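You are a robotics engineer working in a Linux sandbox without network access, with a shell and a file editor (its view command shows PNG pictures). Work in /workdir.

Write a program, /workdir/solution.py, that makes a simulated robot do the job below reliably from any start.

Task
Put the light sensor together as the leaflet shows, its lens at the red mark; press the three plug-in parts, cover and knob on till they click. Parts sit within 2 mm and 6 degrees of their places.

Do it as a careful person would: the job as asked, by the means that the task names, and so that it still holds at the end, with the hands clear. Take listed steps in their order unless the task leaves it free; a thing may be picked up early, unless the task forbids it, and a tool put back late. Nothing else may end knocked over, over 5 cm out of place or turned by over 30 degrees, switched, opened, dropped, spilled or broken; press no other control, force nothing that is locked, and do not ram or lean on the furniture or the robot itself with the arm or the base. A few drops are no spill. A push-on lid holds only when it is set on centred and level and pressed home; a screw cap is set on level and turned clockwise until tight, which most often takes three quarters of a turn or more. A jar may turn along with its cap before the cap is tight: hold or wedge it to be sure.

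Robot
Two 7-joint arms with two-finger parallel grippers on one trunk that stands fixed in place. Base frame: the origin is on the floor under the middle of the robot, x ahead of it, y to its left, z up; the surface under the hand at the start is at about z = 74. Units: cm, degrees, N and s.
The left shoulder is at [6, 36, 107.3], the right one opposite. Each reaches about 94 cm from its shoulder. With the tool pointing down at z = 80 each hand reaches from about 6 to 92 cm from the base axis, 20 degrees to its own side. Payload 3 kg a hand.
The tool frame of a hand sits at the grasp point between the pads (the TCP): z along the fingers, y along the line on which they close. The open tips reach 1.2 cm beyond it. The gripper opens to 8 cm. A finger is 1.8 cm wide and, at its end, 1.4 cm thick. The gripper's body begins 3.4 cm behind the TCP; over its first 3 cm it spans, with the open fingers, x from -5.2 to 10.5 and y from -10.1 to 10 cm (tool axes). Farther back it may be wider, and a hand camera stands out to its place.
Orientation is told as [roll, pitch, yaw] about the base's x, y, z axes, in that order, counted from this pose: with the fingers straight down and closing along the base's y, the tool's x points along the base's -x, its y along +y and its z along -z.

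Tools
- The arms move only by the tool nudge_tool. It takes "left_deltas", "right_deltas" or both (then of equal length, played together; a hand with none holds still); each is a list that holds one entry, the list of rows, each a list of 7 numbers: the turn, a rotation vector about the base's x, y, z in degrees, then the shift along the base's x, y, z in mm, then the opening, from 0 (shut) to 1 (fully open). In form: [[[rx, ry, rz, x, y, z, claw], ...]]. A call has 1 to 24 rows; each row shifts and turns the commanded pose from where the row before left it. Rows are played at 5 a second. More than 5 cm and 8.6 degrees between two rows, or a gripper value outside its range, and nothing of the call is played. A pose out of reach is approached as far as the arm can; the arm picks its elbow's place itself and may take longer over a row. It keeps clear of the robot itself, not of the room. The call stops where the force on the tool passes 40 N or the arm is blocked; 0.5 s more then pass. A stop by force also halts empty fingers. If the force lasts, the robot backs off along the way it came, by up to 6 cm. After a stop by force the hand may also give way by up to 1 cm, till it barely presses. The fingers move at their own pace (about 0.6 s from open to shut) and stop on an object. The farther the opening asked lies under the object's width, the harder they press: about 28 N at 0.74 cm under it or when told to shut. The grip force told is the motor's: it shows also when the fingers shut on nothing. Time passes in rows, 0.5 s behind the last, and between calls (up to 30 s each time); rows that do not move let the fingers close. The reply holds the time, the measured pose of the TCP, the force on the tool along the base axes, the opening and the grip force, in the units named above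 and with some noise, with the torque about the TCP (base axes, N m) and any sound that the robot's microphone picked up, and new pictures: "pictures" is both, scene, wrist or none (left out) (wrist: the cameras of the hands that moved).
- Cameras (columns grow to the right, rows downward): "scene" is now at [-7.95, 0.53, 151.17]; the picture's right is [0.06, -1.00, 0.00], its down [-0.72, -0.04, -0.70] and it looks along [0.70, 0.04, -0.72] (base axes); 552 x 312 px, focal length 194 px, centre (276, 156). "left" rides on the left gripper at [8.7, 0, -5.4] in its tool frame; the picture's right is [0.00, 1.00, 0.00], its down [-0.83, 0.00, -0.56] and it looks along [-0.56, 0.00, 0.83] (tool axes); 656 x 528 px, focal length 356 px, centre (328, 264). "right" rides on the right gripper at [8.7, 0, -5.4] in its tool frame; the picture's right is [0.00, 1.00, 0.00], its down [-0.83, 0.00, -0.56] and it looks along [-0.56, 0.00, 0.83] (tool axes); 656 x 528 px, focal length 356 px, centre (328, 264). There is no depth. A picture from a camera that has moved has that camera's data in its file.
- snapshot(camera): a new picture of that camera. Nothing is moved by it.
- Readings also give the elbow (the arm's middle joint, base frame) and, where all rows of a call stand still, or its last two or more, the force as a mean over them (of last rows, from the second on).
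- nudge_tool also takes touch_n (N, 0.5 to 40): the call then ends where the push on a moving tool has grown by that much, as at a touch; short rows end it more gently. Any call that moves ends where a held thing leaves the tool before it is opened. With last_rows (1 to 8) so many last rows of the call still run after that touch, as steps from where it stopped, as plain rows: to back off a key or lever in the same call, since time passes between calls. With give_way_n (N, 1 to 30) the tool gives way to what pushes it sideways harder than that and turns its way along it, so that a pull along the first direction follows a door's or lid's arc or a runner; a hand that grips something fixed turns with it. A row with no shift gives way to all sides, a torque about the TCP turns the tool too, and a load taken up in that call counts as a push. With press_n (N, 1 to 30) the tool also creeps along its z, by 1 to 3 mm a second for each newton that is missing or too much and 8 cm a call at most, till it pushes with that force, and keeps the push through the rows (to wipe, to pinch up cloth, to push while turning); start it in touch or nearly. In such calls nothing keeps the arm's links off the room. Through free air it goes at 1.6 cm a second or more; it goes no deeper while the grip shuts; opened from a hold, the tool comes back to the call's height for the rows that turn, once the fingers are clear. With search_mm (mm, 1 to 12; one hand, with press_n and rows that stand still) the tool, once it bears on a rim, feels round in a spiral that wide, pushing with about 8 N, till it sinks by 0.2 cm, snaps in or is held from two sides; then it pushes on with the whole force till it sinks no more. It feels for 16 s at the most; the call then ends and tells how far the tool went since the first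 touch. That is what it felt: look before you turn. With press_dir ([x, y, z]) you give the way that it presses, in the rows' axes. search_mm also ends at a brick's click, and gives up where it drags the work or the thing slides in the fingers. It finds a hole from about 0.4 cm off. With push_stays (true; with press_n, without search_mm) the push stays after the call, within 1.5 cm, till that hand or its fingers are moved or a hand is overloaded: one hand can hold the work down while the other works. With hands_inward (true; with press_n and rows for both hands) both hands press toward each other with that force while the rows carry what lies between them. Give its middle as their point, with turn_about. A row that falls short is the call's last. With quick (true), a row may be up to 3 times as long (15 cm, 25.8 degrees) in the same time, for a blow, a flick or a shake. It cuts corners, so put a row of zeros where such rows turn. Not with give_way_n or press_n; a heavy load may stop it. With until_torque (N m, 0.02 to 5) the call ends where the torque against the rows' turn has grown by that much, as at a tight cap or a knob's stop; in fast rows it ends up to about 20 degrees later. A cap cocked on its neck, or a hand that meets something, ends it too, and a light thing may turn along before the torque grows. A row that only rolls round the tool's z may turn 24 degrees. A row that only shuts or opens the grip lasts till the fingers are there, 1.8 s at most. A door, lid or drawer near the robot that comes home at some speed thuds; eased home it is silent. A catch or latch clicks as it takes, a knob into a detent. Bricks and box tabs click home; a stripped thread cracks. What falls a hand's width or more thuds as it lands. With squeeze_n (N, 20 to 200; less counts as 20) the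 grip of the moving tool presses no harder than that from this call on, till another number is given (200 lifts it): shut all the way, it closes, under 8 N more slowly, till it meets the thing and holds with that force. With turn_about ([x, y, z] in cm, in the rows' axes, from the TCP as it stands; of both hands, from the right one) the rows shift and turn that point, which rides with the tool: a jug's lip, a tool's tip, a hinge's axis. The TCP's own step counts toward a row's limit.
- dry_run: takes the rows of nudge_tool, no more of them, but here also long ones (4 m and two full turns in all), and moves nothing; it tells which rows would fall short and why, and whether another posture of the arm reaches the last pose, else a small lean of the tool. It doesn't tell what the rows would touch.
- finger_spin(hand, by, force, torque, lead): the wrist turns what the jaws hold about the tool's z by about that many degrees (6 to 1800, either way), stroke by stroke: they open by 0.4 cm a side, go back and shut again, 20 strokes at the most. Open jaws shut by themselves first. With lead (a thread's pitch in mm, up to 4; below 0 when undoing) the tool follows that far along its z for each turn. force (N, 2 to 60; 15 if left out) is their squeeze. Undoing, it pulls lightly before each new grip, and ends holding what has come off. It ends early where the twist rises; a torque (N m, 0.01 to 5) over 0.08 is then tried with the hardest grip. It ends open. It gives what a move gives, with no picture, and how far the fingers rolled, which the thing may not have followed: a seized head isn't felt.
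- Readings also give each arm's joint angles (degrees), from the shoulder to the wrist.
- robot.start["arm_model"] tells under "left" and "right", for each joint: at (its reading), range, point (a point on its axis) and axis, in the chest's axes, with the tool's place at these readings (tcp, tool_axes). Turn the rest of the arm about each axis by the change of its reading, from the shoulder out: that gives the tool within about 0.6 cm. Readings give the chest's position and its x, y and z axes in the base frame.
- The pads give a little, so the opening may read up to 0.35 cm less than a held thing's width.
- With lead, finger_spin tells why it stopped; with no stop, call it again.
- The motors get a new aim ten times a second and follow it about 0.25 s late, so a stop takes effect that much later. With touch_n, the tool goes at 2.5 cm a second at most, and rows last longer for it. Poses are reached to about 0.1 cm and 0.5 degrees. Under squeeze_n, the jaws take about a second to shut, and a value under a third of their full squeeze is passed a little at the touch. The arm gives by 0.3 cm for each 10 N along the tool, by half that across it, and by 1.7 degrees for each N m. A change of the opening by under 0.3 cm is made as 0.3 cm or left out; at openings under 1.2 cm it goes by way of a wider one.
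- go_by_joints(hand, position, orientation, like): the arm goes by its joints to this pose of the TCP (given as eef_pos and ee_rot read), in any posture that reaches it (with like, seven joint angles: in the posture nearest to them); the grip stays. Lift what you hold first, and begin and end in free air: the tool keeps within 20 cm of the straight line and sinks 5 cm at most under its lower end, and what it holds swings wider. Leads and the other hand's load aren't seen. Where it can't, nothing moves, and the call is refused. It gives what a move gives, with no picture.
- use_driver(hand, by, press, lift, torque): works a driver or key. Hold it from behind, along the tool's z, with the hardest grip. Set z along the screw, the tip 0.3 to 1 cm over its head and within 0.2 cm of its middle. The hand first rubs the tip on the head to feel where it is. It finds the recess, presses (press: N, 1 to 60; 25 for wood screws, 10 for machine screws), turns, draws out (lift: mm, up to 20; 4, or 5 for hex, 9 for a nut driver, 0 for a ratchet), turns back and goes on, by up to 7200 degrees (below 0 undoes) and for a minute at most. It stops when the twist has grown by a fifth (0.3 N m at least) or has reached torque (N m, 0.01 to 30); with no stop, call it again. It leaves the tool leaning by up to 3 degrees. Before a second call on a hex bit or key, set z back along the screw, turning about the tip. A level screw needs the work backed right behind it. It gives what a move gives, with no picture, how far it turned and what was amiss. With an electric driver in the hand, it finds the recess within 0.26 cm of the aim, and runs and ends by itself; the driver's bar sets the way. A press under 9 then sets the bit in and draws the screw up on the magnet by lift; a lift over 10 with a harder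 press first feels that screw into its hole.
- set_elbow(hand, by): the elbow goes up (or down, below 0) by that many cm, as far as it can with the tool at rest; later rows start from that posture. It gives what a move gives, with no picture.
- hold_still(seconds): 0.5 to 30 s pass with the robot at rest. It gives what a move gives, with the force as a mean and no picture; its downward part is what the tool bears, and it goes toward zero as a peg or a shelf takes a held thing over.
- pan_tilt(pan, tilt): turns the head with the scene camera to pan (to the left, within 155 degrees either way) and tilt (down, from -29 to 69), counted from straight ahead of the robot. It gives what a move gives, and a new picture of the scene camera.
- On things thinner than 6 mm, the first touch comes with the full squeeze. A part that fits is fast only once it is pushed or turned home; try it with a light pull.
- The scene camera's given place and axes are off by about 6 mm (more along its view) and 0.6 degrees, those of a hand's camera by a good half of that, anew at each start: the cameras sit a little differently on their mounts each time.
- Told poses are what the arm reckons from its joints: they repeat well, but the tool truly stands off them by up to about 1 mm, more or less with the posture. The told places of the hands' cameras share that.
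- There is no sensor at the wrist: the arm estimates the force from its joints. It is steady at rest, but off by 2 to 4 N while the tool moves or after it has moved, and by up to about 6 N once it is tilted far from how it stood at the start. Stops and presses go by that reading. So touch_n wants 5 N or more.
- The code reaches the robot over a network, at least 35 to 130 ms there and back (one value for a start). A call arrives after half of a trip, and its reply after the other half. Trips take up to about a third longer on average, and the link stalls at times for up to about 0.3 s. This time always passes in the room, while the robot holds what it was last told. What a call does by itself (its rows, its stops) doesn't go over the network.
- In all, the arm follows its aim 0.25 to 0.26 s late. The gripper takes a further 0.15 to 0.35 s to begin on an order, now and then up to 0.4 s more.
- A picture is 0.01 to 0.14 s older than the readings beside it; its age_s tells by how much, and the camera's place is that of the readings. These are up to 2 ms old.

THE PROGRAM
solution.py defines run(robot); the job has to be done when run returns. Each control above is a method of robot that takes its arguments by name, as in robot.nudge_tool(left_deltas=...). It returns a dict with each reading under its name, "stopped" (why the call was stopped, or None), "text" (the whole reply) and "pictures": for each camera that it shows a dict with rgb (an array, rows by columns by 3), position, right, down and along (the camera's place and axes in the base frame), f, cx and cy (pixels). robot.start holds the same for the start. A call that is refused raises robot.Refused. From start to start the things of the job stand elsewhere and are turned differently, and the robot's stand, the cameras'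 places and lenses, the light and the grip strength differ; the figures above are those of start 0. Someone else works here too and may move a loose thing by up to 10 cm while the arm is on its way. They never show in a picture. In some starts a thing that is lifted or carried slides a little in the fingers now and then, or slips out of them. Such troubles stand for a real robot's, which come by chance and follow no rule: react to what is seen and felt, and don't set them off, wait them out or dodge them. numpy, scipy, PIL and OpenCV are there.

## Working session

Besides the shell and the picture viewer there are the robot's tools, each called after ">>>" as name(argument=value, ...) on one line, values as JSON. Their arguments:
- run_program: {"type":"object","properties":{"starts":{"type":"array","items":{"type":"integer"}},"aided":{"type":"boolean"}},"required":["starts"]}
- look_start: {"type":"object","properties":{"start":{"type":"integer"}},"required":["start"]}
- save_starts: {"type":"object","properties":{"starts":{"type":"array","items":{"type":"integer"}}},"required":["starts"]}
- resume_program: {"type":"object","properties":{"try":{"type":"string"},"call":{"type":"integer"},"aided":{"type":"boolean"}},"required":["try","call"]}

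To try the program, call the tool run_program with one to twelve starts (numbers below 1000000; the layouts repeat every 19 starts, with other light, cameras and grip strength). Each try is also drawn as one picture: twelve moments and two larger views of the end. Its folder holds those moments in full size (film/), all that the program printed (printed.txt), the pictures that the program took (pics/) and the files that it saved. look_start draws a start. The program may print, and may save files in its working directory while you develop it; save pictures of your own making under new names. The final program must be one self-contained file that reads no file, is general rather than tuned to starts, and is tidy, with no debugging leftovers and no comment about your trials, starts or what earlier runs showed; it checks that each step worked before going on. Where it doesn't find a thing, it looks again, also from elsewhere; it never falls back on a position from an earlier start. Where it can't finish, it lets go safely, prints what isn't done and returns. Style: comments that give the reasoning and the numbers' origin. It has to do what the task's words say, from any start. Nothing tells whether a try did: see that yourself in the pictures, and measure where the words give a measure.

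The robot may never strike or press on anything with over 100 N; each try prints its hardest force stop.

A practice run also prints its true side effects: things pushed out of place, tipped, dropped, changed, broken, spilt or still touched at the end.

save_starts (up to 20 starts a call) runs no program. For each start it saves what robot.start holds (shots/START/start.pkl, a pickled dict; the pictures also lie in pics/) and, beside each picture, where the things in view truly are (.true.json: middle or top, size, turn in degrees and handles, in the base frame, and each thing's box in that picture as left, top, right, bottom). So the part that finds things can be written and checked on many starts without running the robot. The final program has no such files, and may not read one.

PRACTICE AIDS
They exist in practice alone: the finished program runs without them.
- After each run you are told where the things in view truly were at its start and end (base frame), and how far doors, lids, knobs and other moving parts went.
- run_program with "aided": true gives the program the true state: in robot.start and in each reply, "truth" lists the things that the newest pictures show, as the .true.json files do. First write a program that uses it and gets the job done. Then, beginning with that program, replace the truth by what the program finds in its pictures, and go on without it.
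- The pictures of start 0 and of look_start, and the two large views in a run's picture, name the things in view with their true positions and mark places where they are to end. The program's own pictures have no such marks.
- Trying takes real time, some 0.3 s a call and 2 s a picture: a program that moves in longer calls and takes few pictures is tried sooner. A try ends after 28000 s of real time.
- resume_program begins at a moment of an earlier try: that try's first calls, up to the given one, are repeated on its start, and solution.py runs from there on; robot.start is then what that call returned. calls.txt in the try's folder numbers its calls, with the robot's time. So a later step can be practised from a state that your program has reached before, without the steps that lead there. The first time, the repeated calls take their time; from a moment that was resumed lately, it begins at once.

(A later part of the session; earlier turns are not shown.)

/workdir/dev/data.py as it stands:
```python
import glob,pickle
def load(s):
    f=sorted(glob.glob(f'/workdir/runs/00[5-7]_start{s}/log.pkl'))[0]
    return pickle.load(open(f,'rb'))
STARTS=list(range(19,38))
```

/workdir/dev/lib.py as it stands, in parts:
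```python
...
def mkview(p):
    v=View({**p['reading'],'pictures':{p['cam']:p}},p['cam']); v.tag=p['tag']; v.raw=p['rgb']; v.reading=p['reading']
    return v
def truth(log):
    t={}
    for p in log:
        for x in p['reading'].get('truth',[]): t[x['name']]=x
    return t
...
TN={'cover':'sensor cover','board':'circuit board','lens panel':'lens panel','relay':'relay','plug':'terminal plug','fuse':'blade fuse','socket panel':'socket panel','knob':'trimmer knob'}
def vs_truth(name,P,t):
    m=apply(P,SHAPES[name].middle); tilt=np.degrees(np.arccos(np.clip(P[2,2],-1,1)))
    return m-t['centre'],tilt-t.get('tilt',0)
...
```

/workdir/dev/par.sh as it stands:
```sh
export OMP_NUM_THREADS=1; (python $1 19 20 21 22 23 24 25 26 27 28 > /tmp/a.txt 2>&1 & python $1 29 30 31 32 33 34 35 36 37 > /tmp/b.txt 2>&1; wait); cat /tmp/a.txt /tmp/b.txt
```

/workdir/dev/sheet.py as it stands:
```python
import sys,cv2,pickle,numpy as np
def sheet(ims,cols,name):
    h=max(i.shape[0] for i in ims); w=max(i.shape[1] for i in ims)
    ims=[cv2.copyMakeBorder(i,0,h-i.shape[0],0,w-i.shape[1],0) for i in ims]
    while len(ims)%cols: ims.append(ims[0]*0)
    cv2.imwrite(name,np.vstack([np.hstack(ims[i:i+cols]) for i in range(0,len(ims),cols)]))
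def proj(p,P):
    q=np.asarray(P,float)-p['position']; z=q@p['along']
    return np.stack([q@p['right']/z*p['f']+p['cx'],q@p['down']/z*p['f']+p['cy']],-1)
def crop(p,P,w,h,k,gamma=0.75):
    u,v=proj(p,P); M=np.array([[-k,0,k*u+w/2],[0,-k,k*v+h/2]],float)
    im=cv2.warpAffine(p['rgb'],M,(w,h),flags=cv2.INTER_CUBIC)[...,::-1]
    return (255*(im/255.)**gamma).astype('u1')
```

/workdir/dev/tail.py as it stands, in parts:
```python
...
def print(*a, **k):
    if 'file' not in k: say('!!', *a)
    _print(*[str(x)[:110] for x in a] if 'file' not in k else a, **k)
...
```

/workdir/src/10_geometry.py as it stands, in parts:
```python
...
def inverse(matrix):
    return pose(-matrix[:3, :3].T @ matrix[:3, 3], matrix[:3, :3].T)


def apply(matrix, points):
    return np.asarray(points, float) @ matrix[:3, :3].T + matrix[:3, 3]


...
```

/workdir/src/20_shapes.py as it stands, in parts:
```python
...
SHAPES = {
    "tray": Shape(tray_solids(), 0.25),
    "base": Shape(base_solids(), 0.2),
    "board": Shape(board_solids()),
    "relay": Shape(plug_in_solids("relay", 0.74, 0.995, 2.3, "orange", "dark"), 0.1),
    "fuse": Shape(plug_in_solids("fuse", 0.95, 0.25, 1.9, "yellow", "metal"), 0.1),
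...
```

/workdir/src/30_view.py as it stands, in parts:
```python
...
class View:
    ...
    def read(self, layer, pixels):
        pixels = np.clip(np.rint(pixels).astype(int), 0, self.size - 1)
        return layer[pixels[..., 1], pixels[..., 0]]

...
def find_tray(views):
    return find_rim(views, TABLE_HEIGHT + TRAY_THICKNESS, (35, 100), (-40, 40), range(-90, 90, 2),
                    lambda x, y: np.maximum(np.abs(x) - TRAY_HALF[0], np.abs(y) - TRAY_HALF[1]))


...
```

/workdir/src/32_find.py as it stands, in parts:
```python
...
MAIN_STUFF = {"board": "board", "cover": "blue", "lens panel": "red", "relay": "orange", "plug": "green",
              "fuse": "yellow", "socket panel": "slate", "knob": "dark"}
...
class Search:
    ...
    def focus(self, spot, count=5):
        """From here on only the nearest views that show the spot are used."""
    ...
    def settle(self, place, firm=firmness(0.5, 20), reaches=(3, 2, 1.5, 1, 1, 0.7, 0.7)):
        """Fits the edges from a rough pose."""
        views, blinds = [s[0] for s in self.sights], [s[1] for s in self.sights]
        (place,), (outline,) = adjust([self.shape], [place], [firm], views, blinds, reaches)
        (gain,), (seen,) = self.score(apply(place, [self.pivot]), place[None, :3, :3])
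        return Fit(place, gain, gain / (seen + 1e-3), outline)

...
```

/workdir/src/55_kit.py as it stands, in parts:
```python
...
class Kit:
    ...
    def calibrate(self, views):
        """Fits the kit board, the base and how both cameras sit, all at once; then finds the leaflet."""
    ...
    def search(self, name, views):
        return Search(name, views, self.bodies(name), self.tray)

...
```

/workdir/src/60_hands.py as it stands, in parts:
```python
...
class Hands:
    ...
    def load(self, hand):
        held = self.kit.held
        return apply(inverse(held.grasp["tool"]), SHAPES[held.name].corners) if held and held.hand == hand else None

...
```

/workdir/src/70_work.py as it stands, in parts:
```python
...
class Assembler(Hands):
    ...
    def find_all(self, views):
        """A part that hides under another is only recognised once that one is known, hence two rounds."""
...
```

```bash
        search = self.kit.search(name, self.views + [view])
        place = self.kit.places[name] = self.kit.rested(name, search, search.settle(before, firmness(0.1, 3), (1, 0.7)).place)
        self.rig.grip(hand, grasp["width"] + 2 * grasp["gap"])
        self.slide_onto(hand, name, place, grasp)
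        self.close_on(hand, name, place, grasp)
        self.resting = self.kit.places.pop(name)
        lift = Room(self.kit, self.kit.obstacles()).hand_lift(self.tool(hand)[None], grasp["width"], self.load(hand))[0]
        self.line(hand, shifted(self.tool(hand), Z * np.clip(lift + CLEARANCE, 2, 5)), 0.5)
        self.check_hold()

    def slide_onto(self, hand, name, place, grasp):
        """Lines the open fingers up just short of the part and feels forward to the grasp."""
        goal = place @ grasp["tool"]
        clear = TIP + 0.3 - apply(inverse(grasp["tool"]), SHAPES[name].corners)[:, 2].min()
        self.exactly(hand, backed(goal, min(clear, 3.5)))
        ahead = goal[:3, 2] * ((goal - self.tool(hand))[:3, 3] @ goal[:3, 2])
        left = self.rig.probe(hand, ahead, TOUCH, 0.15)
        if left > 0.2:
            self.line(hand, backed(goal, 3.5), 1)
            raise Trouble(f"the fingers met something {left:.1f} cm short of the {name}")

    def close_on(self, hand, name, place, grasp):
        grasp = grasp.copy()
        grasp["tool"] = inverse(place) @ self.tool(hand)
        self.rig.grip(hand, 0)
        if abs(self.rig.opening(hand) - grasp["width"] + 0.15) > 0.3:
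            self.let_go(hand, grasp)
            raise Trouble(f"the fingers didn't close on the {name} as planned")
        self.kit.held = Held(name, hand, grasp)

    def let_go(self, hand, grasp):
        """Opens no wider than there is room for, and draws the fingers back along themselves."""
        self.rig.grip(hand, max(grasp["width"], self.rig.opening(hand)) + 2 * grasp["gap"])
        self.line(hand, backed(self.tool(hand), 3.5), 0.7)

    def hand_over(self, route):
        name, giver, give = self.kit.held
        taker, take = other_hand(giver), route.final.copy()
        give["gap"] = take["gap"] = HANDOVER_GAP
        self.travel(giver, route.meeting @ give["tool"])
        self.check_hold()
        give, place = self.kit.held.grasp, self.tool(giver) @ inverse(self.kit.held.grasp["tool"])
        if fingers_apart(np.array([give]), np.array([take]), SWEEP_SKIN)[0] < 0.04:
            raise Trouble(f"the {name} has slid")
        # The taker comes in from its own side and judges the part by pictures of its own, a few cm apart.
        stage = backed(place @ take["tool"], 6)
        self.rig.asked[taker] = take["width"] + 3
        self.travel(taker, shifted(stage, 14 * side_of(taker)))
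        try:
            views = []
            for tool in (stage @ pose(3 * Y), stage @ pose(-3 * Y), stage @ pose(3.5 * Z)):
                self.line(taker, tool, 2)
                views.append(self.look(taker))
            fit = self.kit.search(name, views).settle(place, firmness(0.15, 2.5), (4, 3, 2, 1.5, 1, 0.7, 0.7))
            if not fit.likely():
                raise Trouble(f"the {taker} hand doesn't see the {name}")
            self.rig.grip(taker, take["width"] + 2 * take["gap"])
            self.slide_onto(taker, name, fit.place, take)
            self.close_on(taker, name, fit.place, take)
        except Trouble:
            self.withdraw(taker)
            raise
        self.resting = None
        self.let_go(giver, give)
        self.withdraw(giver)
        self.check_hold()

    def withdraw(self, hand):
        """Away from the other hand, and to rest."""
        back = backed(self.tool(hand), 3)
        self.rig.move(hand, [self.told(hand, back), self.told(hand, shifted(back, 14 * side_of(hand)))])
        self.park(hand)

    def free_spot(self, name, near):
        """Flat ground with room all round, on the near side of the kit."""
        relief = Room(self.kit, self.kit.obstacles(name)).coarse
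        flat = cv2.morphologyEx(relief.heights, cv2.MORPH_GRADIENT, np.ones((3, 3), np.uint8)) < 0.05
        room = cv2.distanceTransform(flat.astype(np.uint8), cv2.DIST_L2, 5) * relief.cell
        spots = np.stack([*(np.indices(room.shape) * relief.cell + relief.corner[:, None, None]), relief.heights], -1)
        x, y, z = np.moveaxis(spots - self.kit.tray[:3, 3], -1, 0)
        worth = np.minimum(room, SHAPES[name].radius + 3) - 0.03 * np.linalg.norm(spots - near, axis=-1)
        worth[(x < -18) | (x > 2) | (np.abs(y) > 20) | (z > 0.1)] = -np.inf
        return spots[np.unravel_index(worth.argmax(), worth.shape)]

    def put_down(self):
        """Sets the held part on a free spot: as it lay before, or else with the fingers straight down."""
        name, hand, grasp = self.kit.held
        now = self.tool(hand)
        spot = self.free_spot(name, now[:3, 3])
        axes = DOWN if self.resting is None else self.resting[:3, :3] @ grasp["tool"][:3, :3]
        middle = apply(inverse(grasp["tool"]), SHAPES[name].middle)
        tools = np.array([pose(spot, turn(Z, yaw) @ axes) @ pose(-middle) for yaw in range(0, 360, 30)])
        tools[:, 2, 3] += Room(self.kit, self.kit.obstacles()).hand_lift(tools, grasp["width"], self.load(hand))
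        goal = tools[self.planner.postures(hand, tools, self.rig.joints(hand))[1].argmin()]
        self.travel(hand, shifted(goal, CLEARANCE * Z))
        self.rig.probe(hand, -(CLEARANCE + 1) * Z, TOUCH, 0.15)
        self.kit.places[name], self.kit.held = self.tool(hand) @ inverse(grasp["tool"]), None
        grasp["gap"] = 0.6
        self.let_go(hand, grasp)

    # ---- seating

    def aim(self, final, height):
        """The tool's pose that has the held part so high above its seat."""
        name, _, grasp = self.kit.held
        return self.kit.seat(name) @ pose(height * Z, TWINS[name][final["twin"]]) @ grasp["tool"]

    def height(self):
        name, hand, grasp = self.kit.held
        return (inverse(self.kit.seat(name)) @ self.tool(hand) @ inverse(grasp["tool"]))[2, 3]

    def insert(self, final):
        name, hand, _ = self.kit.held
        entry, short = ENTRY[name], final["short"]
        self.travel(hand, self.aim(final, max(entry, 3) + 1))
        self.check_hold()
        for attempt in range(3):
            self.exactly(hand, self.aim(final, entry + 0.3))
            self.check_hold()
            self.exactly(hand, self.aim(final, entry + 0.2))
            self.rig.probe(hand, -Z * (self.height() - short + 0.1 * (short == 0)), TOUCH + 2)
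            if self.height() > entry - 0.2 and attempt:
                self.rig.play(hand, np.zeros((2, 6)), press_n=8, press_dir=[0, 0, -1], search_mm=3)
                self.rig.probe(hand, 0.1 * Z, TOUCH)
            if self.height() < entry - 0.2:
                break
        else:
            self.line(hand, self.aim(final, entry + 1), 0.5)
            raise Trouble(f"the {name} doesn't go in")
        if name in CLICKING and short == 0:
            self.push(hand, name, self.height())
        grasp = self.kit.held.grasp.copy()
        grasp["gap"] = final["gap"]
        self.kit.places[name], self.kit.held = self.kit.seat(name) @ pose(axes=TWINS[name][final["twin"]]), None
        self.let_go(hand, grasp)

    def push(self, hand, name, way):
        """The arm gives 0.045 cm for each N, so the aim lies that much beyond the seat."""
        clicks = self.rig.clicks
        self.rig.probe(hand, -Z * (way + 0.045 * PUSH + 0.5), PUSH)
        if self.rig.clicks > clicks:
            self.clicked.add(name)

    def press_home(self, name):
        spot, closing, opening = PRESSES[name]
        seat, high = self.kit.seat(name), max(self.kit.miss(name)[1], 0)
        tools = backed(np.array([seat @ pose(spot, tool_axes(-Z, s * closing)) for s in SIGNS]), TIP + high + 0.5)
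        costs = np.array([self.planner.postures(hand, tools, self.rig.joints(hand))[1] for hand in HANDS])
        k, way = np.unravel_index(costs.argmin(), costs.shape)
        hand, tool = HANDS[k], tools[way]
        self.take_turn(hand)
        self.rig.asked[hand] = opening
        self.travel(hand, shifted(tool, 2 * Z))
        self.look(hand)
        self.exactly(hand, tool)
        if name in CLICKING:
            self.push(hand, name, high + 0.5)
        else:
            self.rig.probe(hand, -Z * (high + 1.5), 2 * TOUCH)
        self.line(hand, shifted(tool, 2 * Z), 1)

    # ---- deciding

    def plan(self, name, place, without=()):
        """The best route for a part that lies at `place`, and the best way just to take it up; either may be None."""
        bodies = self.kit.obstacles(name, *without)
        grasps = self.planner.picks(name, place, bodies)
        holds = {hand: self.planner.with_arm(hand, grasps, place @ grasps["tool"]) for hand in HANDS}
        takes = [Route(found["cost"].min(), hand, found[found["cost"].argmin()]) for hand, found in holds.items() if len(found)]
        return self.planner.route(name, holds, bodies), min(takes, key=lambda take: take.cost, default=None)

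    def fetch(self, name):
        """Takes the part up; where that goes badly from where it lies, moves it to a free spot first."""
        place = self.kit.places[name]
        route, take = self.plan(name, place)
        if route and (route.cost < take.cost + 3.2 or name in self.moved):
            self.pick(name, route.hand, route.grasp)
        elif take:
            self.pick(name, take.hand, take.grasp)
            self.put_down()
            self.moved.add(name)
        else:
            raise Trouble(f"the {name} can't be taken from where it lies")

    def carry_on(self):
        name, hand, grasp = self.kit.held
        grasps = np.array([grasp])
        grasps["cost"] = np.minimum(grip_cost(name, grasps)[0], 4)
        route = self.planner.route(name, {hand: grasps}, self.kit.obstacles())
        if route is None:
            self.put_down()
        elif route.meeting is None:
            self.insert(route.final)
        else:
            self.hand_over(route)

    def step(self, name):
        """Does the next thing toward seating a part; tells whether it is seated."""
        if self.kit.held:
            self.carry_on()
            return False
        self.examine(name)
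        aside, high, angle = self.kit.miss(name)
        home = aside < 0.15 and high < 0.12 and angle < 4
        if home and (name not in CLICKING or name in self.clicked or name in self.pressed):
            self.kit.seated.append(name)
        elif aside < 0.25 and high < ENTRY[name] - 0.1 and angle < 8:
            self.press_home(name)
            self.pressed.add(name)
        else:
            self.fetch(name)
        return name in self.kit.seated

    def install(self, name):
        self.moved, self.pressed = set(), set()
        for _ in range(20):
            try:
                if self.step(name):
                    return True
            except Trouble as trouble:
                print(f"{name}: {trouble}")
                with contextlib.suppress(Trouble):
                    if self.kit.held:
                        self.check_hold()
        return False


def run(robot):
    rig = Rig(robot)
    score, tray = find_tray([View(robot.start, source) for source in robot.start["pictures"]])
    kit = Kit(tray)
    work = Assembler(rig, kit)
    views = work.survey(lambda hand: View(rig.picture(hand), hand))
    kit.calibrate(views)
    work.find_all(views)
    for name in SEATS:
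        if not work.install(name):
            print("Not done:", name)
            break
    for hand in HANDS:
        work.park(hand)
E
sed -i 's/^import functools/import contextlib\nimport functools/' src/00_head.py
cat > dev/tail.py <<'E'


# ---- development logging
import pickle, time, traceback
np.set_printoptions(precision=2, suppress=True, linewidth=200)
LOG = open('log.txt', 'w'); DBG = dict(rig=None, n=0, pics=0, kit=None, t0=time.process_time()); SHOTS = []
def say(*a):
    print(f"{DBG['n']:3d}", *a, file=LOG, flush=True)
def tw(T): return np.r_[T[:3, 3], Rotation.from_matrix(T[:3, :3]).as_rotvec(degrees=True)]
def wrap(cls, name, before=None, after=None):
    f = getattr(cls, name)
    def g(self, *a, **k):
        if before: before(self, *a, **k)
        r = f(self, *a, **k)
        if after: after(self, r, *a, **k)
        return r
    setattr(cls, name, g)
def _call(self, r, control, **k):
    DBG['n'] += 1; DBG['rig'] = self; n = self.now
    snd = [l for l in n['text'].split('\n') if 'sound' in l.lower() or 'click' in l or 'thud' in l or 'short' in l]
    if snd or control != 'nudge_tool' or (r and 'as much as was asked' not in r): say('  CALL', control, (r or '')[:150], str(snd)[:200])
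wrap(Rig, 'call', after=_call)
wrap(Rig, 'probe', before=lambda s, h, sh, f, step=0: DBG.update(p0=s.tool(h)), after=lambda s, r, h, sh, f, step=0: say(f'  probe {h} {np.linalg.norm(sh):.2f} F{f} left {r:.2f} drift', np.cross((s.tool(h) - DBG['p0'])[:3, 3], unit(sh)), 'stop' if s.now['stopped'] else '', s.now[h + '_force']))
wrap(Rig, 'grip', after=lambda s, r, h, o: say(f'  grip {h} {o:.2f} -> {s.opening(h)} {s.now[h + "_grip_force"]}N') if o == 0 else None)
def _see(self, v, reading, hand):
    DBG['pics'] += 1; v.number = DBG['n']
    SHOTS.append(dict(n=DBG['n'], hand=hand, jpg=cv2.imencode('.jpg', reading['pictures'][hand]['rgb'][..., ::-1], [1, 95])[1], pic={k: x for k, x in reading['pictures'][hand].items() if k != 'rgb'},
                      reading={k: x for k, x in reading.items() if k not in ('pictures', 'text')}, mount=v.mount, slack=v.slack, white=v.white, places=dict(self.places), seated=list(self.seated),
                      held=self.held and (self.held.name, self.held.hand, self.held.grasp.copy()), tray=self.tray, base=self.base, leaflet=self.leaflet))
wrap(Kit, 'see', after=_see)
def _settle(self, r, *a, **k): DBG['fit'] = r
wrap(Search, 'settle', after=_settle)
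def _alikes(self, r, *a): DBG['alikes'] = ' '.join(f'{f.colour:.2f}/{f.outline:.2f}/{f.merit() / r[0].merit():.2f}' for f in r[:2])
wrap(Search, 'look_alikes', after=_alikes)
def fs(): f = DBG['fit']; return f'fit {f.gain:.1f}/{f.colour:.2f}/{f.outline:.2f}'
def where(kit, name): return f"{apply(kit.places[name], SHAPES[name].middle)} t{tilts(kit.places[name] @ pose(axes=DOWN)):.0f}" if name in kit.places else None
wrap(Kit, 'find', after=lambda s, r, name, views: say('find', name, where(s, name), DBG.pop('alikes', '')))
wrap(Kit, 'refit', after=lambda s, r, name, views: say('refit', name, r, where(s, name), DBG.pop('alikes', ''), np.array(s.miss(name)) if s.miss(name)[0] < 1 else ''))
def _hold(self, r, name, grasp, views, *a):
    say('  hold', name, fs(), None if r is None else tw(inverse(squared(grasp)) @ r['tool']), None if r is None else f"c{grip_cost(name, np.array([r]))[0][0]:.2f}")
    if r is not None and SHOTS: SHOTS[-1]['held'] = (name, views[-1].source, r.copy())
wrap(Kit, 'measure_hold', after=_hold)
wrap(Kit, 'calibrate', after=lambda s, r, v: (say('cal', tw(s.tray), tw(inverse(s.tray) @ s.base), tw(s.leaflet)), DBG.update(kit=s)))
def gd(name, g): return f"{'xyz'[np.abs(g['clamp'][:3, 1]).argmax()]}{g['width']:.1f} c{grip_cost(name, np.array([g]))[0][0]:.2f} g{g['gap']:.2f} s{g['short']:.2f}"
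wrap(Planner, 'route', after=lambda s, r, name, *a, **k: say('route', name, r and (f"{r.cost:.2f} {r.hand} {gd(name, r.grasp)} > {gd(name, r.final)} t{tilts(r.final['tool']):.0f}" + ('' if r.meeting is None else ' H'))))
for _m in ('pick', 'hand_over', 'insert', 'put_down', 'press_home', 'survey', 'change_posture', 'install'):
    wrap(Assembler, _m, before=lambda s, *a, _m=_m, **k: say(_m.upper(), *[x for x in a if isinstance(x, str)]))
_print = print
def print(*a, **k):
    if 'file' not in k: say('!!', *a)
    _print(*[str(x)[:110] for x in a] if 'file' not in k else a, **k)
_run = run
def run(robot):
    try:
        _run(robot)
    except Exception:
        say(traceback.format_exc()); raise
    finally:
        say('END pics', DBG['pics'], 'cpu', round(time.process_time() - DBG['t0']))
        pickle.dump(SHOTS, open('shots.pkl', 'wb'))
E
dev/mk.sh dev/tail.py; python -m pyflakes solution.py 2>/dev/null; python -c "import ast;ast.parse(open('solution.py').read())"
```

```text
(no output)
```

```bash
cd /workdir; cat > dev/t8.py <<'E'
exec(open('/workdir/dev/lib.py').read())
for s in [int(a) for a in sys.argv[1:]] or STARTS:
    log=load(s); tr=truth(log); t=time.time(); vs=[mkview(p) for p in log if p['tag']=='survey']
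    k=Kit(find_tray([mkview(p) for p in log[:3]])[1]); k.calibrate(vs); t1=time.time()
    w=Assembler.__new__(Assembler); w.kit=k; w.find_all(vs); line=f'{s}'
    for name in MAIN_STUFF:
        if name not in k.places: line+=f' {name}:NONE'; continue
        S=k.search(name,vs); S.focus(apply(k.places[name],SHAPES[name].middle),7); f=S.settle(k.places[name]); d,dt=vs_truth(name,k.places[name],tr[TN[name]])
        line+=f' {name[:2]}:{f.colour*100:.0f}/{f.outline*100:.0f}'+(f'[d{np.linalg.norm(d):.1f} t{dt:.0f}]' if np.linalg.norm(d)>.3 or abs(dt)>4 else '')
    print(line,round(t1-t),round(time.time()-t1),flush=True)
    pickle.dump({n:inverse(k.tray)@p for n,p in k.places.items()},open(f'dev/rel{s}.pkl','wb'))
E
bash dev/par.sh dev/t8.py
```

```text
19 bo:64/53 co:43/70 le:66/68 re:73/66 pl:70/64 fu:65/68 so:70/69[d0.1 t98] kn:48/65 4 28
20 bo:66/66 co:36/75 le:60/79 re:58/79 pl:66/80 fu:78/78 so:69/79 kn:46/87 4 25
21 bo:51/77 co:42/81 le:67/82 re:74/79 pl:73/72 fu:79/75 so:80/85 kn:50/87 4 21
22 bo:57/72 co:40/77 le:60/81 re:78/81 pl:69/77 fu:78/90[d43.9 t-1] so:62/69 kn:47/88 4 27
23 bo:59/73 co:50/77 le:92/78 re:82/79 pl:73/76 fu:77/74 so:56/88 kn:47/89 4 20
24 bo:59/71 co:69/79 le:60/75 re:41/78 pl:72/80 fu:60/72 so:51/77 kn:47/87 4 17
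25 bo:64/74 co:55/82 le:65/80 re:82/79 pl:70/79 fu:65/73 so:80/76[d0.1 t98] kn:61/74 4 18
26 bo:62/61 co:32/71 le:47/67 re:82/75 pl:70/71 fu:67/72 so:25/74 kn:15/84 3 20
27 bo:61/64 co:46/77 le:62/80 re:84/81 pl:75/71 fu:76/78 so:57/75[d0.1 t98] kn:37/90 3 23
28 bo:62/75 co:56/85 le:71/81 re:76/83 pl:74/75 fu:69/75 so:65/90 kn:55/84 4 17
29 bo:62/62 co:51/74 le:64/80 re:65/78 pl:74/77 fu:83/74 so:70/79 kn:47/84 3 23
30 bo:67/75 cover:NONE le:64/80 re:71/83 pl:70/79 fu:77/75 so:76/87 kn:41/88 4 24
31 bo:63/70 co:47/76 le:64/84 re:69/82 pl:71/69 fu:71/81 so:47/78 kn:49/85 3 21
32 bo:65/71 co:52/82 le:79/74 re:71/76 pl:72/73 fu:68/79 so:45/80[d0.1 t98] kn:37/90 4 25
33 bo:64/70 co:61/77 le:68/80 re:82/75 pl:71/75 fu:77/76 so:63/83 kn:44/84 4 22
34 bo:65/77 co:36/83 le:72/79 re:48/75 pl:76/75 fu:63/82 so:41/74[d0.1 t176] kn:45/88 4 25
35 bo:65/75 co:59/78 le:72/83 re:76/84 pl:78/77 fu:74/83 so:83/86 kn:55/88 4 21
36 bo:66/71 cover:NONE le:72/79 re:71/74 pl:79/69 fu:76/73 so:61/84 kn:29/82 4 31
37 bo:64/71 co:44/74 le:63/82 re:80/78 pl:69/80 fu:80/77 so:26/72 kn:38/89 4 23
```

>>> run_program(starts=[1])

```text
start 1: the program ran to its end; ended at 1339 s after 549 calls; force stops 0; side effects: none; picture: runs/009_start1/film.png
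truly, at the start (base frame, cm): lens panel middle [66.5, 16.0, 75.2], turned 148.0 degrees; socket panel middle [77.6, 8.8, 75.7], turned 161.0 degrees; circuit board middle [73.5, 11.5, 77.7], turned -90.0 degrees; relay middle [68.0, 7.2, 75.5], turned 0.0 degrees; blade fuse middle [76.7, -20.7, 75.1], turned -38.0 degrees; terminal plug middle [63.9, 9.5, 75.3], turned -25.0 degrees; sensor cover middle [78.1, -3.4, 76.1], turned -96.0 degrees; trimmer knob middle [69.8, -9.5, 75.4], turned -12.0 degrees; grey t-shirt middle [65.7, 46.7, 78.4], its own corners (two of the hem, then the upper outer ends) [[66.6, 37.3, 74.4], [63.8, 47.8, 74.2], [78.6, 38.7, 75.2], [59.7, 39.8, 74.1]], the middle of its top edge [68.9, 57.8, 74.4], 12% lying open; yellow cloth middle [61.6, -47.9, 75.7], its own corners [[71.7, -45.4, 74.8], [69.6, -53.4, 74.1], [56.4, -51.5, 74.1], [56.7, -37.9, 74.1]], 29% lying open; sensor base middle [69.0, -1.0, 76.7], turned -90.0 degrees; sensor kit board middle [69.0, -1.0, 75.1], turned -90.0 degrees
truly, at the end (base frame, cm): lens panel middle [66.5, 16.0, 75.2], turned 145.0 degrees; socket panel middle [77.6, 8.8, 75.7], turned 161.0 degrees; circuit board middle [69.0, -0.9, 77.7], turned -90.0 degrees; relay middle [69.0, 1.5, 77.0], turned 90.0 degrees; blade fuse middle [69.0, -2.5, 76.8], turned 90.0 degrees; terminal plug middle [69.0, -4.2, 76.9], turned -90.0 degrees; sensor cover middle [78.1, -3.4, 76.1], turned -96.0 degrees; trimmer knob middle [69.8, -9.5, 75.4], turned -12.0 degrees; grey t-shirt middle [65.7, 46.7, 78.4], its own corners (two of the hem, then the upper outer ends) [[66.6, 37.3, 74.4], [63.8, 47.8, 74.2], [78.6, 38.7, 75.2], [59.7, 39.8, 74.1]], the middle of its top edge [68.9, 57.8, 74.4], 12%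 lying open; yellow cloth middle [61.6, -47.9, 75.7], its own corners [[71.7, -45.4, 74.8], [69.6, -53.4, 74.1], [56.4, -51.5, 74.1], [56.7, -37.9, 74.1]], 29% lying open
relay: the relay isn't in the left hand as it was taken
relay: the relay isn't in the left hand as it was taken
plug: the right hand didn't get there
plug: the right hand didn't get there
plug: the right hand didn't get there
plug: the right hand didn't get there
plug: the right hand didn't get there
plug: the right hand didn't get there
plug: the right hand didn't get there
plug: the right hand didn't get there
plug: the right hand didn't get there
plug: the right hand didn't get there
plug: the right hand didn't get there
plug: the right hand didn't get there
plug: the right hand didn't get there
plug: the right hand didn't get there
plug: the right hand didn't get there
plug: the right hand didn't get there
plug: the right hand didn't get there
Not done: plug
```

```bash
cd /workdir; head -150 runs/009_start1/log.txt | cut -c1-200; tail -1 runs/009_start1/log.txt
```

```text
  0 SURVEY
 19 cal [69.   -0.91 74.85  0.03 -0.08  0.11] [ 0.   -0.    0.01  0.03  0.01 -0.  ] [88.44  2.54 74.07  0.03  0.    0.61]
 19 find board [73.49 11.61 77.77] t0 0.64/0.70/1.00 0.43/0.48/0.56
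 19 find cover None 0.34/0.29/1.00 0.25/0.29/0.70
 19 find lens panel [66.47 16.11 75.37] t90 0.64/0.82/1.00 0.61/0.75/0.98
 19 find relay [67.99  7.3  75.58] t90 0.59/0.83/1.00 0.54/0.59/0.75
 19 find plug [63.84  9.57 75.37] t90 0.65/0.82/1.00 0.37/0.61/0.48
 19 find fuse [ 76.75 -20.63  75.1 ] t91 0.79/0.80/1.00 0.40/0.65/0.44
 19 find socket panel [77.55  8.95 75.82] t139 0.71/0.75/1.00 0.66/0.79/1.00
 19 find knob [69.83 -9.42 75.5 ] t0 0.50/0.87/1.00 -0.31/0.86/-0.60
 19 find cover None 0.34/0.29/1.00 0.25/0.29/0.70
 19 INSTALL board
 27 refit board True [73.49 11.61 77.77] t0 0.67/0.67/1.00 0.44/0.44/0.55 
 27 route board 0.25 left x1.4 c0.10 g0.50 s0.00 > x1.4 c0.10 g0.35 s0.00 t0
 27 PICK board left
 38   probe left 3.54 F6 left -0.10 drift [0.03 0.06 0.  ]  [-0.4, 1.3, -1.0]
 39   grip left 0.00 -> 1.36 30.5N
 41   hold board fit 10.8/0.65/0.63 [0.01 0.   0.04 0.25 0.25 0.13] c0.09
 41 route board None
 41 PUT_DOWN
 43   probe left 2.20 F6 left 1.02 drift [ 0.01  0.04 -0.  ] stop [-0.5, 0.5, -0.5]
 52 refit board True [ 65.29 -16.14  76.95] t0 0.70/0.73/1.00 0.46/0.52/0.52 
 52 route board 0.26 right x1.4 c0.10 g0.50 s0.00 > x1.4 c0.10 g0.35 s0.00 t0
 52 PICK board right
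 58   probe right 3.51 F6 left -0.12 drift [ 0.02 -0.02  0.  ]  [0.5, -0.5, -0.3]
 59   grip right 0.00 -> 1.36 29.7N
 61   hold board fit 8.4/0.53/0.64 [0.01 0.01 0.01 0.16 0.47 0.05] c0.09
 61 route board None
 61 PUT_DOWN
 63   probe right 2.20 F6 left 1.03 drift [ 0.01 -0.01  0.  ] stop [-0.8, -0.9, -0.5]
 71 refit board True [ 65.25 -16.42  76.95] t0 0.69/0.72/1.00 0.46/0.52/0.53 
 71 route board 0.26 right x1.4 c0.10 g0.50 s0.00 > x1.4 c0.10 g0.35 s0.00 t0
 71 PICK board right
 82   probe right 3.46 F6 left 0.08 drift [-0.    0.06 -0.  ]  [0.2, 0.8, -0.1]
 83   grip right 0.00 -> 1.34 30.1N
 85   hold board fit 9.2/0.58/0.65 [ 0.03  0.01  0.02 -0.2   0.31  0.02] c0.10
 85 route board 0.25 right x1.4 c0.10 g0.50 s0.00 > x1.4 c0.10 g0.35 s0.00 t0
 85 INSERT
 87   hold board fit 8.6/0.48/0.27 [ 0.    0.01 -0.   -0.31 -0.18 -0.01] c0.10
 95   hold board fit 9.5/0.55/0.20 [-0.01  0.    0.   -0.04  0.01  0.23] c0.10
 97   probe right 0.98 F8 left 0.15 drift [-0.03 -0.05  0.  ]  [-0.1, -0.6, 2.2]
105 refit board True [69.   -0.89 77.75] t0 0.65/0.62/1.00 0.38/0.34/0.42 [0.02 0.05 0.29]
105 INSTALL relay
113 refit relay True [68.    7.3  75.58] t90 0.71/0.86/1.00 0.57/0.56/0.61 
113 route relay 1.69 left y2.0 c0.23 g0.50 s0.08 > x1.5 c0.27 g0.35 s0.00 t0 H
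113 PICK relay left
124   probe left 1.55 F6 left -0.03 drift [ 0.02 -0.01  0.  ]  [1.4, 1.0, -2.5]
125   grip left 0.00 -> 1.94 29.8N
127   hold relay fit 1.7/0.47/0.81 [ 0.03  0.    0.03  0.37 -0.01 -0.13] c0.20
127 route relay 1.65 left y2.0 c0.20 g0.50 s0.08 > x1.5 c0.27 g0.35 s0.00 t0 H
127 HAND_OVER
129   hold relay fit 0.1/0.04/0.30 None None
129 PUT_DOWN
131   probe left 2.20 F6 left 0.98 drift [-0.    0.02  0.  ] stop [0.1, 0.7, 0.7]
133 !! relay: the relay isn't in the left hand as it was taken
139 refit relay True [52.9  -0.07 74.76] t90 0.68/0.78/1.00 0.37/0.50/0.41 
139 route relay 1.74 left y2.0 c0.23 g0.50 s0.09 > x1.5 c0.19 g0.35 s0.00 t15 H
139 PICK relay left
150   probe left 1.53 F6 left 0.02 drift [ 0.04  0.01 -0.01]  [-1.1, 0.2, 0.1]
151   grip left 0.00 -> 1.94 30.1N
153   hold relay fit 1.6/0.46/0.68 [ 0.01 -0.    0.04 -0.06  0.01  0.06] c0.23
153 route relay 1.63 left y2.0 c0.23 g0.50 s0.09 > x1.5 c0.27 g0.35 s0.00 t0 H
153 HAND_OVER
155   hold relay fit 0.3/0.08/0.35 None None
155 PUT_DOWN
157   probe left 2.20 F6 left 0.93 drift [ 0.03  0.   -0.  ] stop [-0.3, 0.3, 0.2]
159 !! relay: the relay isn't in the left hand as it was taken
165 refit relay True [53.07 -0.08 74.77] t90 0.69/0.75/1.00 0.39/0.48/0.44 
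165 route relay 1.73 left y2.0 c0.23 g0.50 s0.09 > x1.5 c0.19 g0.35 s0.00 t15 H
165 PICK relay left
174   probe left 1.53 F6 left 0.06 drift [ 0.03  0.05 -0.01]  [0.5, 0.0, -0.5]
175   grip left 0.00 -> 1.94 30.1N
177   hold relay fit 2.1/0.59/0.71 [-0.06  0.01  0.03  0.1   0.43  0.07] c0.23
177 route relay 1.67 left y2.0 c0.23 g0.50 s0.09 > x1.5 c0.27 g0.35 s0.00 t0 H
177 HAND_OVER
179   hold relay fit -0.4/-0.11/0.34 [-0.03  0.01  0.02  0.09 -0.19  0.12] c0.22
195   probe right 0.87 F6 left -0.04 drift [-0.04  0.    0.02]  [-0.3, 0.3, -0.1]
196   grip right 0.00 -> 1.42 29.7N
201   hold relay fit 2.0/0.62/0.44 [ 0.08  0.01  0.01  0.01 -2.29  0.02] c0.24
201 route relay 0.40 right x1.5 c0.24 g0.35 s0.00 > x1.5 c0.24 g0.35 s0.00 t2
201 INSERT
203   hold relay fit 3.1/0.76/0.78 [ 0.02  0.01  0.01  0.14 -0.68  0.04] c0.24
211   hold relay fit 1.3/0.47/0.71 [ 0.    0.01  0.    0.11 -0.08  0.07] c0.24
219   probe right 0.88 F8 left 0.24 drift [-0.03  0.08  0.  ]  [-3.3, -1.1, 3.5]
220   probe right 2.13 F33 left 1.53 drift [-0.07  0.02  0.  ] stop [-2.3, -0.3, 3.1]
229 refit relay True [69.    1.56 76.98] t1 0.88/0.78/1.00 0.71/0.30/0.55 [0.03 0.07 0.76]
229 PRESS_HOME relay
241   probe right 2.55 F33 left 2.06 drift [-0.02  0.12  0.  ] stop [-0.4, -1.1, 3.1]
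249 refit relay True [68.98  1.57 76.98] t1 0.89/0.80/1.00 0.71/0.29/0.53 [0.03 0.07 0.75]
249 INSTALL fuse
257 refit fuse True [ 76.75 -20.63  75.1 ] t90 0.88/0.70/1.00 0.44/0.49/0.37 
257 route fuse 4.15 right x1.9 c1.89 g0.50 s0.08 > x1.9 c0.57 g0.35 s0.00 t15 H
257 PICK fuse right
265   probe right 0.79 F6 left 0.01 drift [-0.01 -0.   -0.  ]  [0.9, -0.6, -0.5]
266   grip right 0.00 -> 1.79 29.5N
268   hold fuse fit 1.8/0.70/0.86 [-0.03  0.01 -0.01  0.07  0.22  0.04] c0.71
268 PUT_DOWN
270   probe right 2.20 F6 left 0.97 drift [-0.04  0.02  0.  ] stop [-1.0, -0.2, -0.1]
278 refit fuse True [ 68.   -20.41  75.09] t90 0.85/0.66/1.00 0.40/0.48/0.36 
278 route fuse 4.13 right x1.9 c1.85 g0.50 s0.07 > x1.9 c0.57 g0.35 s0.00 t15 H
278 PICK fuse right
289   probe right 0.82 F6 left -0.03 drift [-0.01 -0.   -0.  ]  [0.2, -0.7, 0.8]
290   grip right 0.00 -> 1.79 30.0N
292   hold fuse fit 1.2/0.55/0.87 [ 0.02  0.01  0.06 -0.8  -0.04  0.76] c1.93
292 route fuse 4.25 right x1.9 c1.93 g0.50 s0.07 > x1.9 c0.57 g0.35 s0.00 t15 H
292 HAND_OVER
294   hold fuse fit 1.2/0.57/0.79 [ 0.11  0.02  0.13 -0.74 -5.06  1.7 ] cinf
310   probe left 1.11 F6 left 0.01 drift [-0.09 -0.    0.01]  [-0.6, 0.2, 1.7]
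311   grip left 0.00 -> 1.82 30.3N
316   hold fuse fit 1.7/0.71/0.66 [ 0.02  0.    0.03 -0.1  -0.12  0.04] c0.56
316 route fuse 0.79 left x1.9 c0.56 g0.35 s0.00 > x1.9 c0.56 g0.35 s0.00 t15
316 INSERT
317   CALL nudge_tool  ['left hand out of reach, approached as far as the arm can: row 14 (row 14: the arm is stretched; short by 0.5 cm and 5.0 degrees)']
318   CALL nudge_tool  ['left hand out of reach, approached as far as the arm can: row 1 (row 1: the arm is stretched; short by 0.5 cm and 6.0 degrees)']
318 CHANGE_POSTURE left
320   CALL go_by_joints  []
322   hold fuse fit 1.4/0.58/0.69 [ 0.    0.    0.   -0.07 -0.58  0.05] c0.55
330   hold fuse fit 0.8/0.59/0.89 [ 0.03  0.   -0.   -0.02 -1.23  0.  ] c0.55
338   probe left 0.89 F8 left 0.29 drift [ 0.05  0.   -0.  ]  [1.5, 1.7, 3.8]
339   probe left 2.18 F33 left 1.56 drift [ 0.18  0.13 -0.  ]  [-11.3, 5.3, 31.4]
349 refit fuse True [69.05 -2.49 76.78] t0 0.63/0.64/1.00 0.33/0.40/0.43 [0.07 0.06 0.72]
349 PRESS_HOME fuse
361   probe left 2.55 F33 left 2.15 drift [ 0.09  0.11 -0.  ] stop [-1.0, 1.4, 1.6]
370 refit fuse True [68.99 -2.47 76.78] t0 0.63/0.64/1.00 0.34/0.35/0.44 [0.02 0.06 0.39]
370 INSTALL plug
378 refit plug True [63.81  9.59 75.38] t90 0.80/0.80/1.00 0.39/0.60/0.42 
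378 route plug 2.06 right x2.0 c0.42 g0.50 s0.34 > x2.0 c0.30 g0.35 s0.00 t15 H
378 PICK plug right
391   probe right 1.62 F6 left -0.04 drift [ 0.04 -0.03  0.01]  [0.8, 2.3, 0.8]
392   grip right 0.00 -> 1.95 29.8N
394   hold plug fit 2.7/0.70/0.77 [ 0.01  0.01  0.02  0.   -0.32  0.18] c0.41
394 route plug 1.99 right x2.0 c0.41 g0.50 s0.34 > x2.0 c0.40 g0.35 s0.00 t15 H
394 HAND_OVER
396   hold plug fit 2.7/0.69/0.65 [ 0.02  0.01 -0.    0.11 -0.9   0.08] c0.42
412   probe left 0.99 F6 left -0.03 drift [-0.07  0.01  0.02]  [-1.8, -0.8, -0.5]
413   grip left 0.00 -> 1.95 29.8N
418   hold plug fit 2.7/0.65/0.80 [-0.01 -0.    0.05  0.11 -1.96 -0.13] c0.34
418 route plug 0.59 left x2.0 c0.34 g0.35 s0.00 > x2.0 c0.34 g0.35 s0.00 t17
418 INSERT
420   hold plug fit 3.2/0.76/0.75 [-0.03  0.   -0.    0.18  0.9  -0.13] c0.34
428   hold plug fit 1.2/0.77/0.75 [-0.    0.    0.01  0.11  0.01 -0.07] c0.34
436   probe left 0.94 F8 left 0.29 drift [-0.01  0.    0.  ]  [-0.7, 0.5, 5.2]
437   probe left 2.17 F33 left 1.56 drift [ 0.16  0.1  -0.  ]  [-6.5, 4.4, 30.7]
446   CALL nudge_tool  ['right hand out of reach, approached as far as the arm can: row 22 (row 22: joint 3, 7 at its end (1 is at the shoulder); short by 0.1 cm and 6.0 degrees)']
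446 CHANGE_POSTURE right
448   CALL go_by_joints  []
449   CALL nudge_tool  ['right hand out of reach, approached as far as the arm can: row 16 (row 16: joint 1 at its end (1 is at the shoulder); short by 1.8 cm and 0.0 degrees)']
449 CHANGE_POSTURE right
450   CALL nudge_tool  ['right hand out of reach, approached as far as the arm can: row 3 (row 3: joint 1 at its end (1 is at the shoulder); short by 1.8 cm and 0.0 degrees)']
451   CALL go_by_joints  []
549 END pics 89 cpu 110
```

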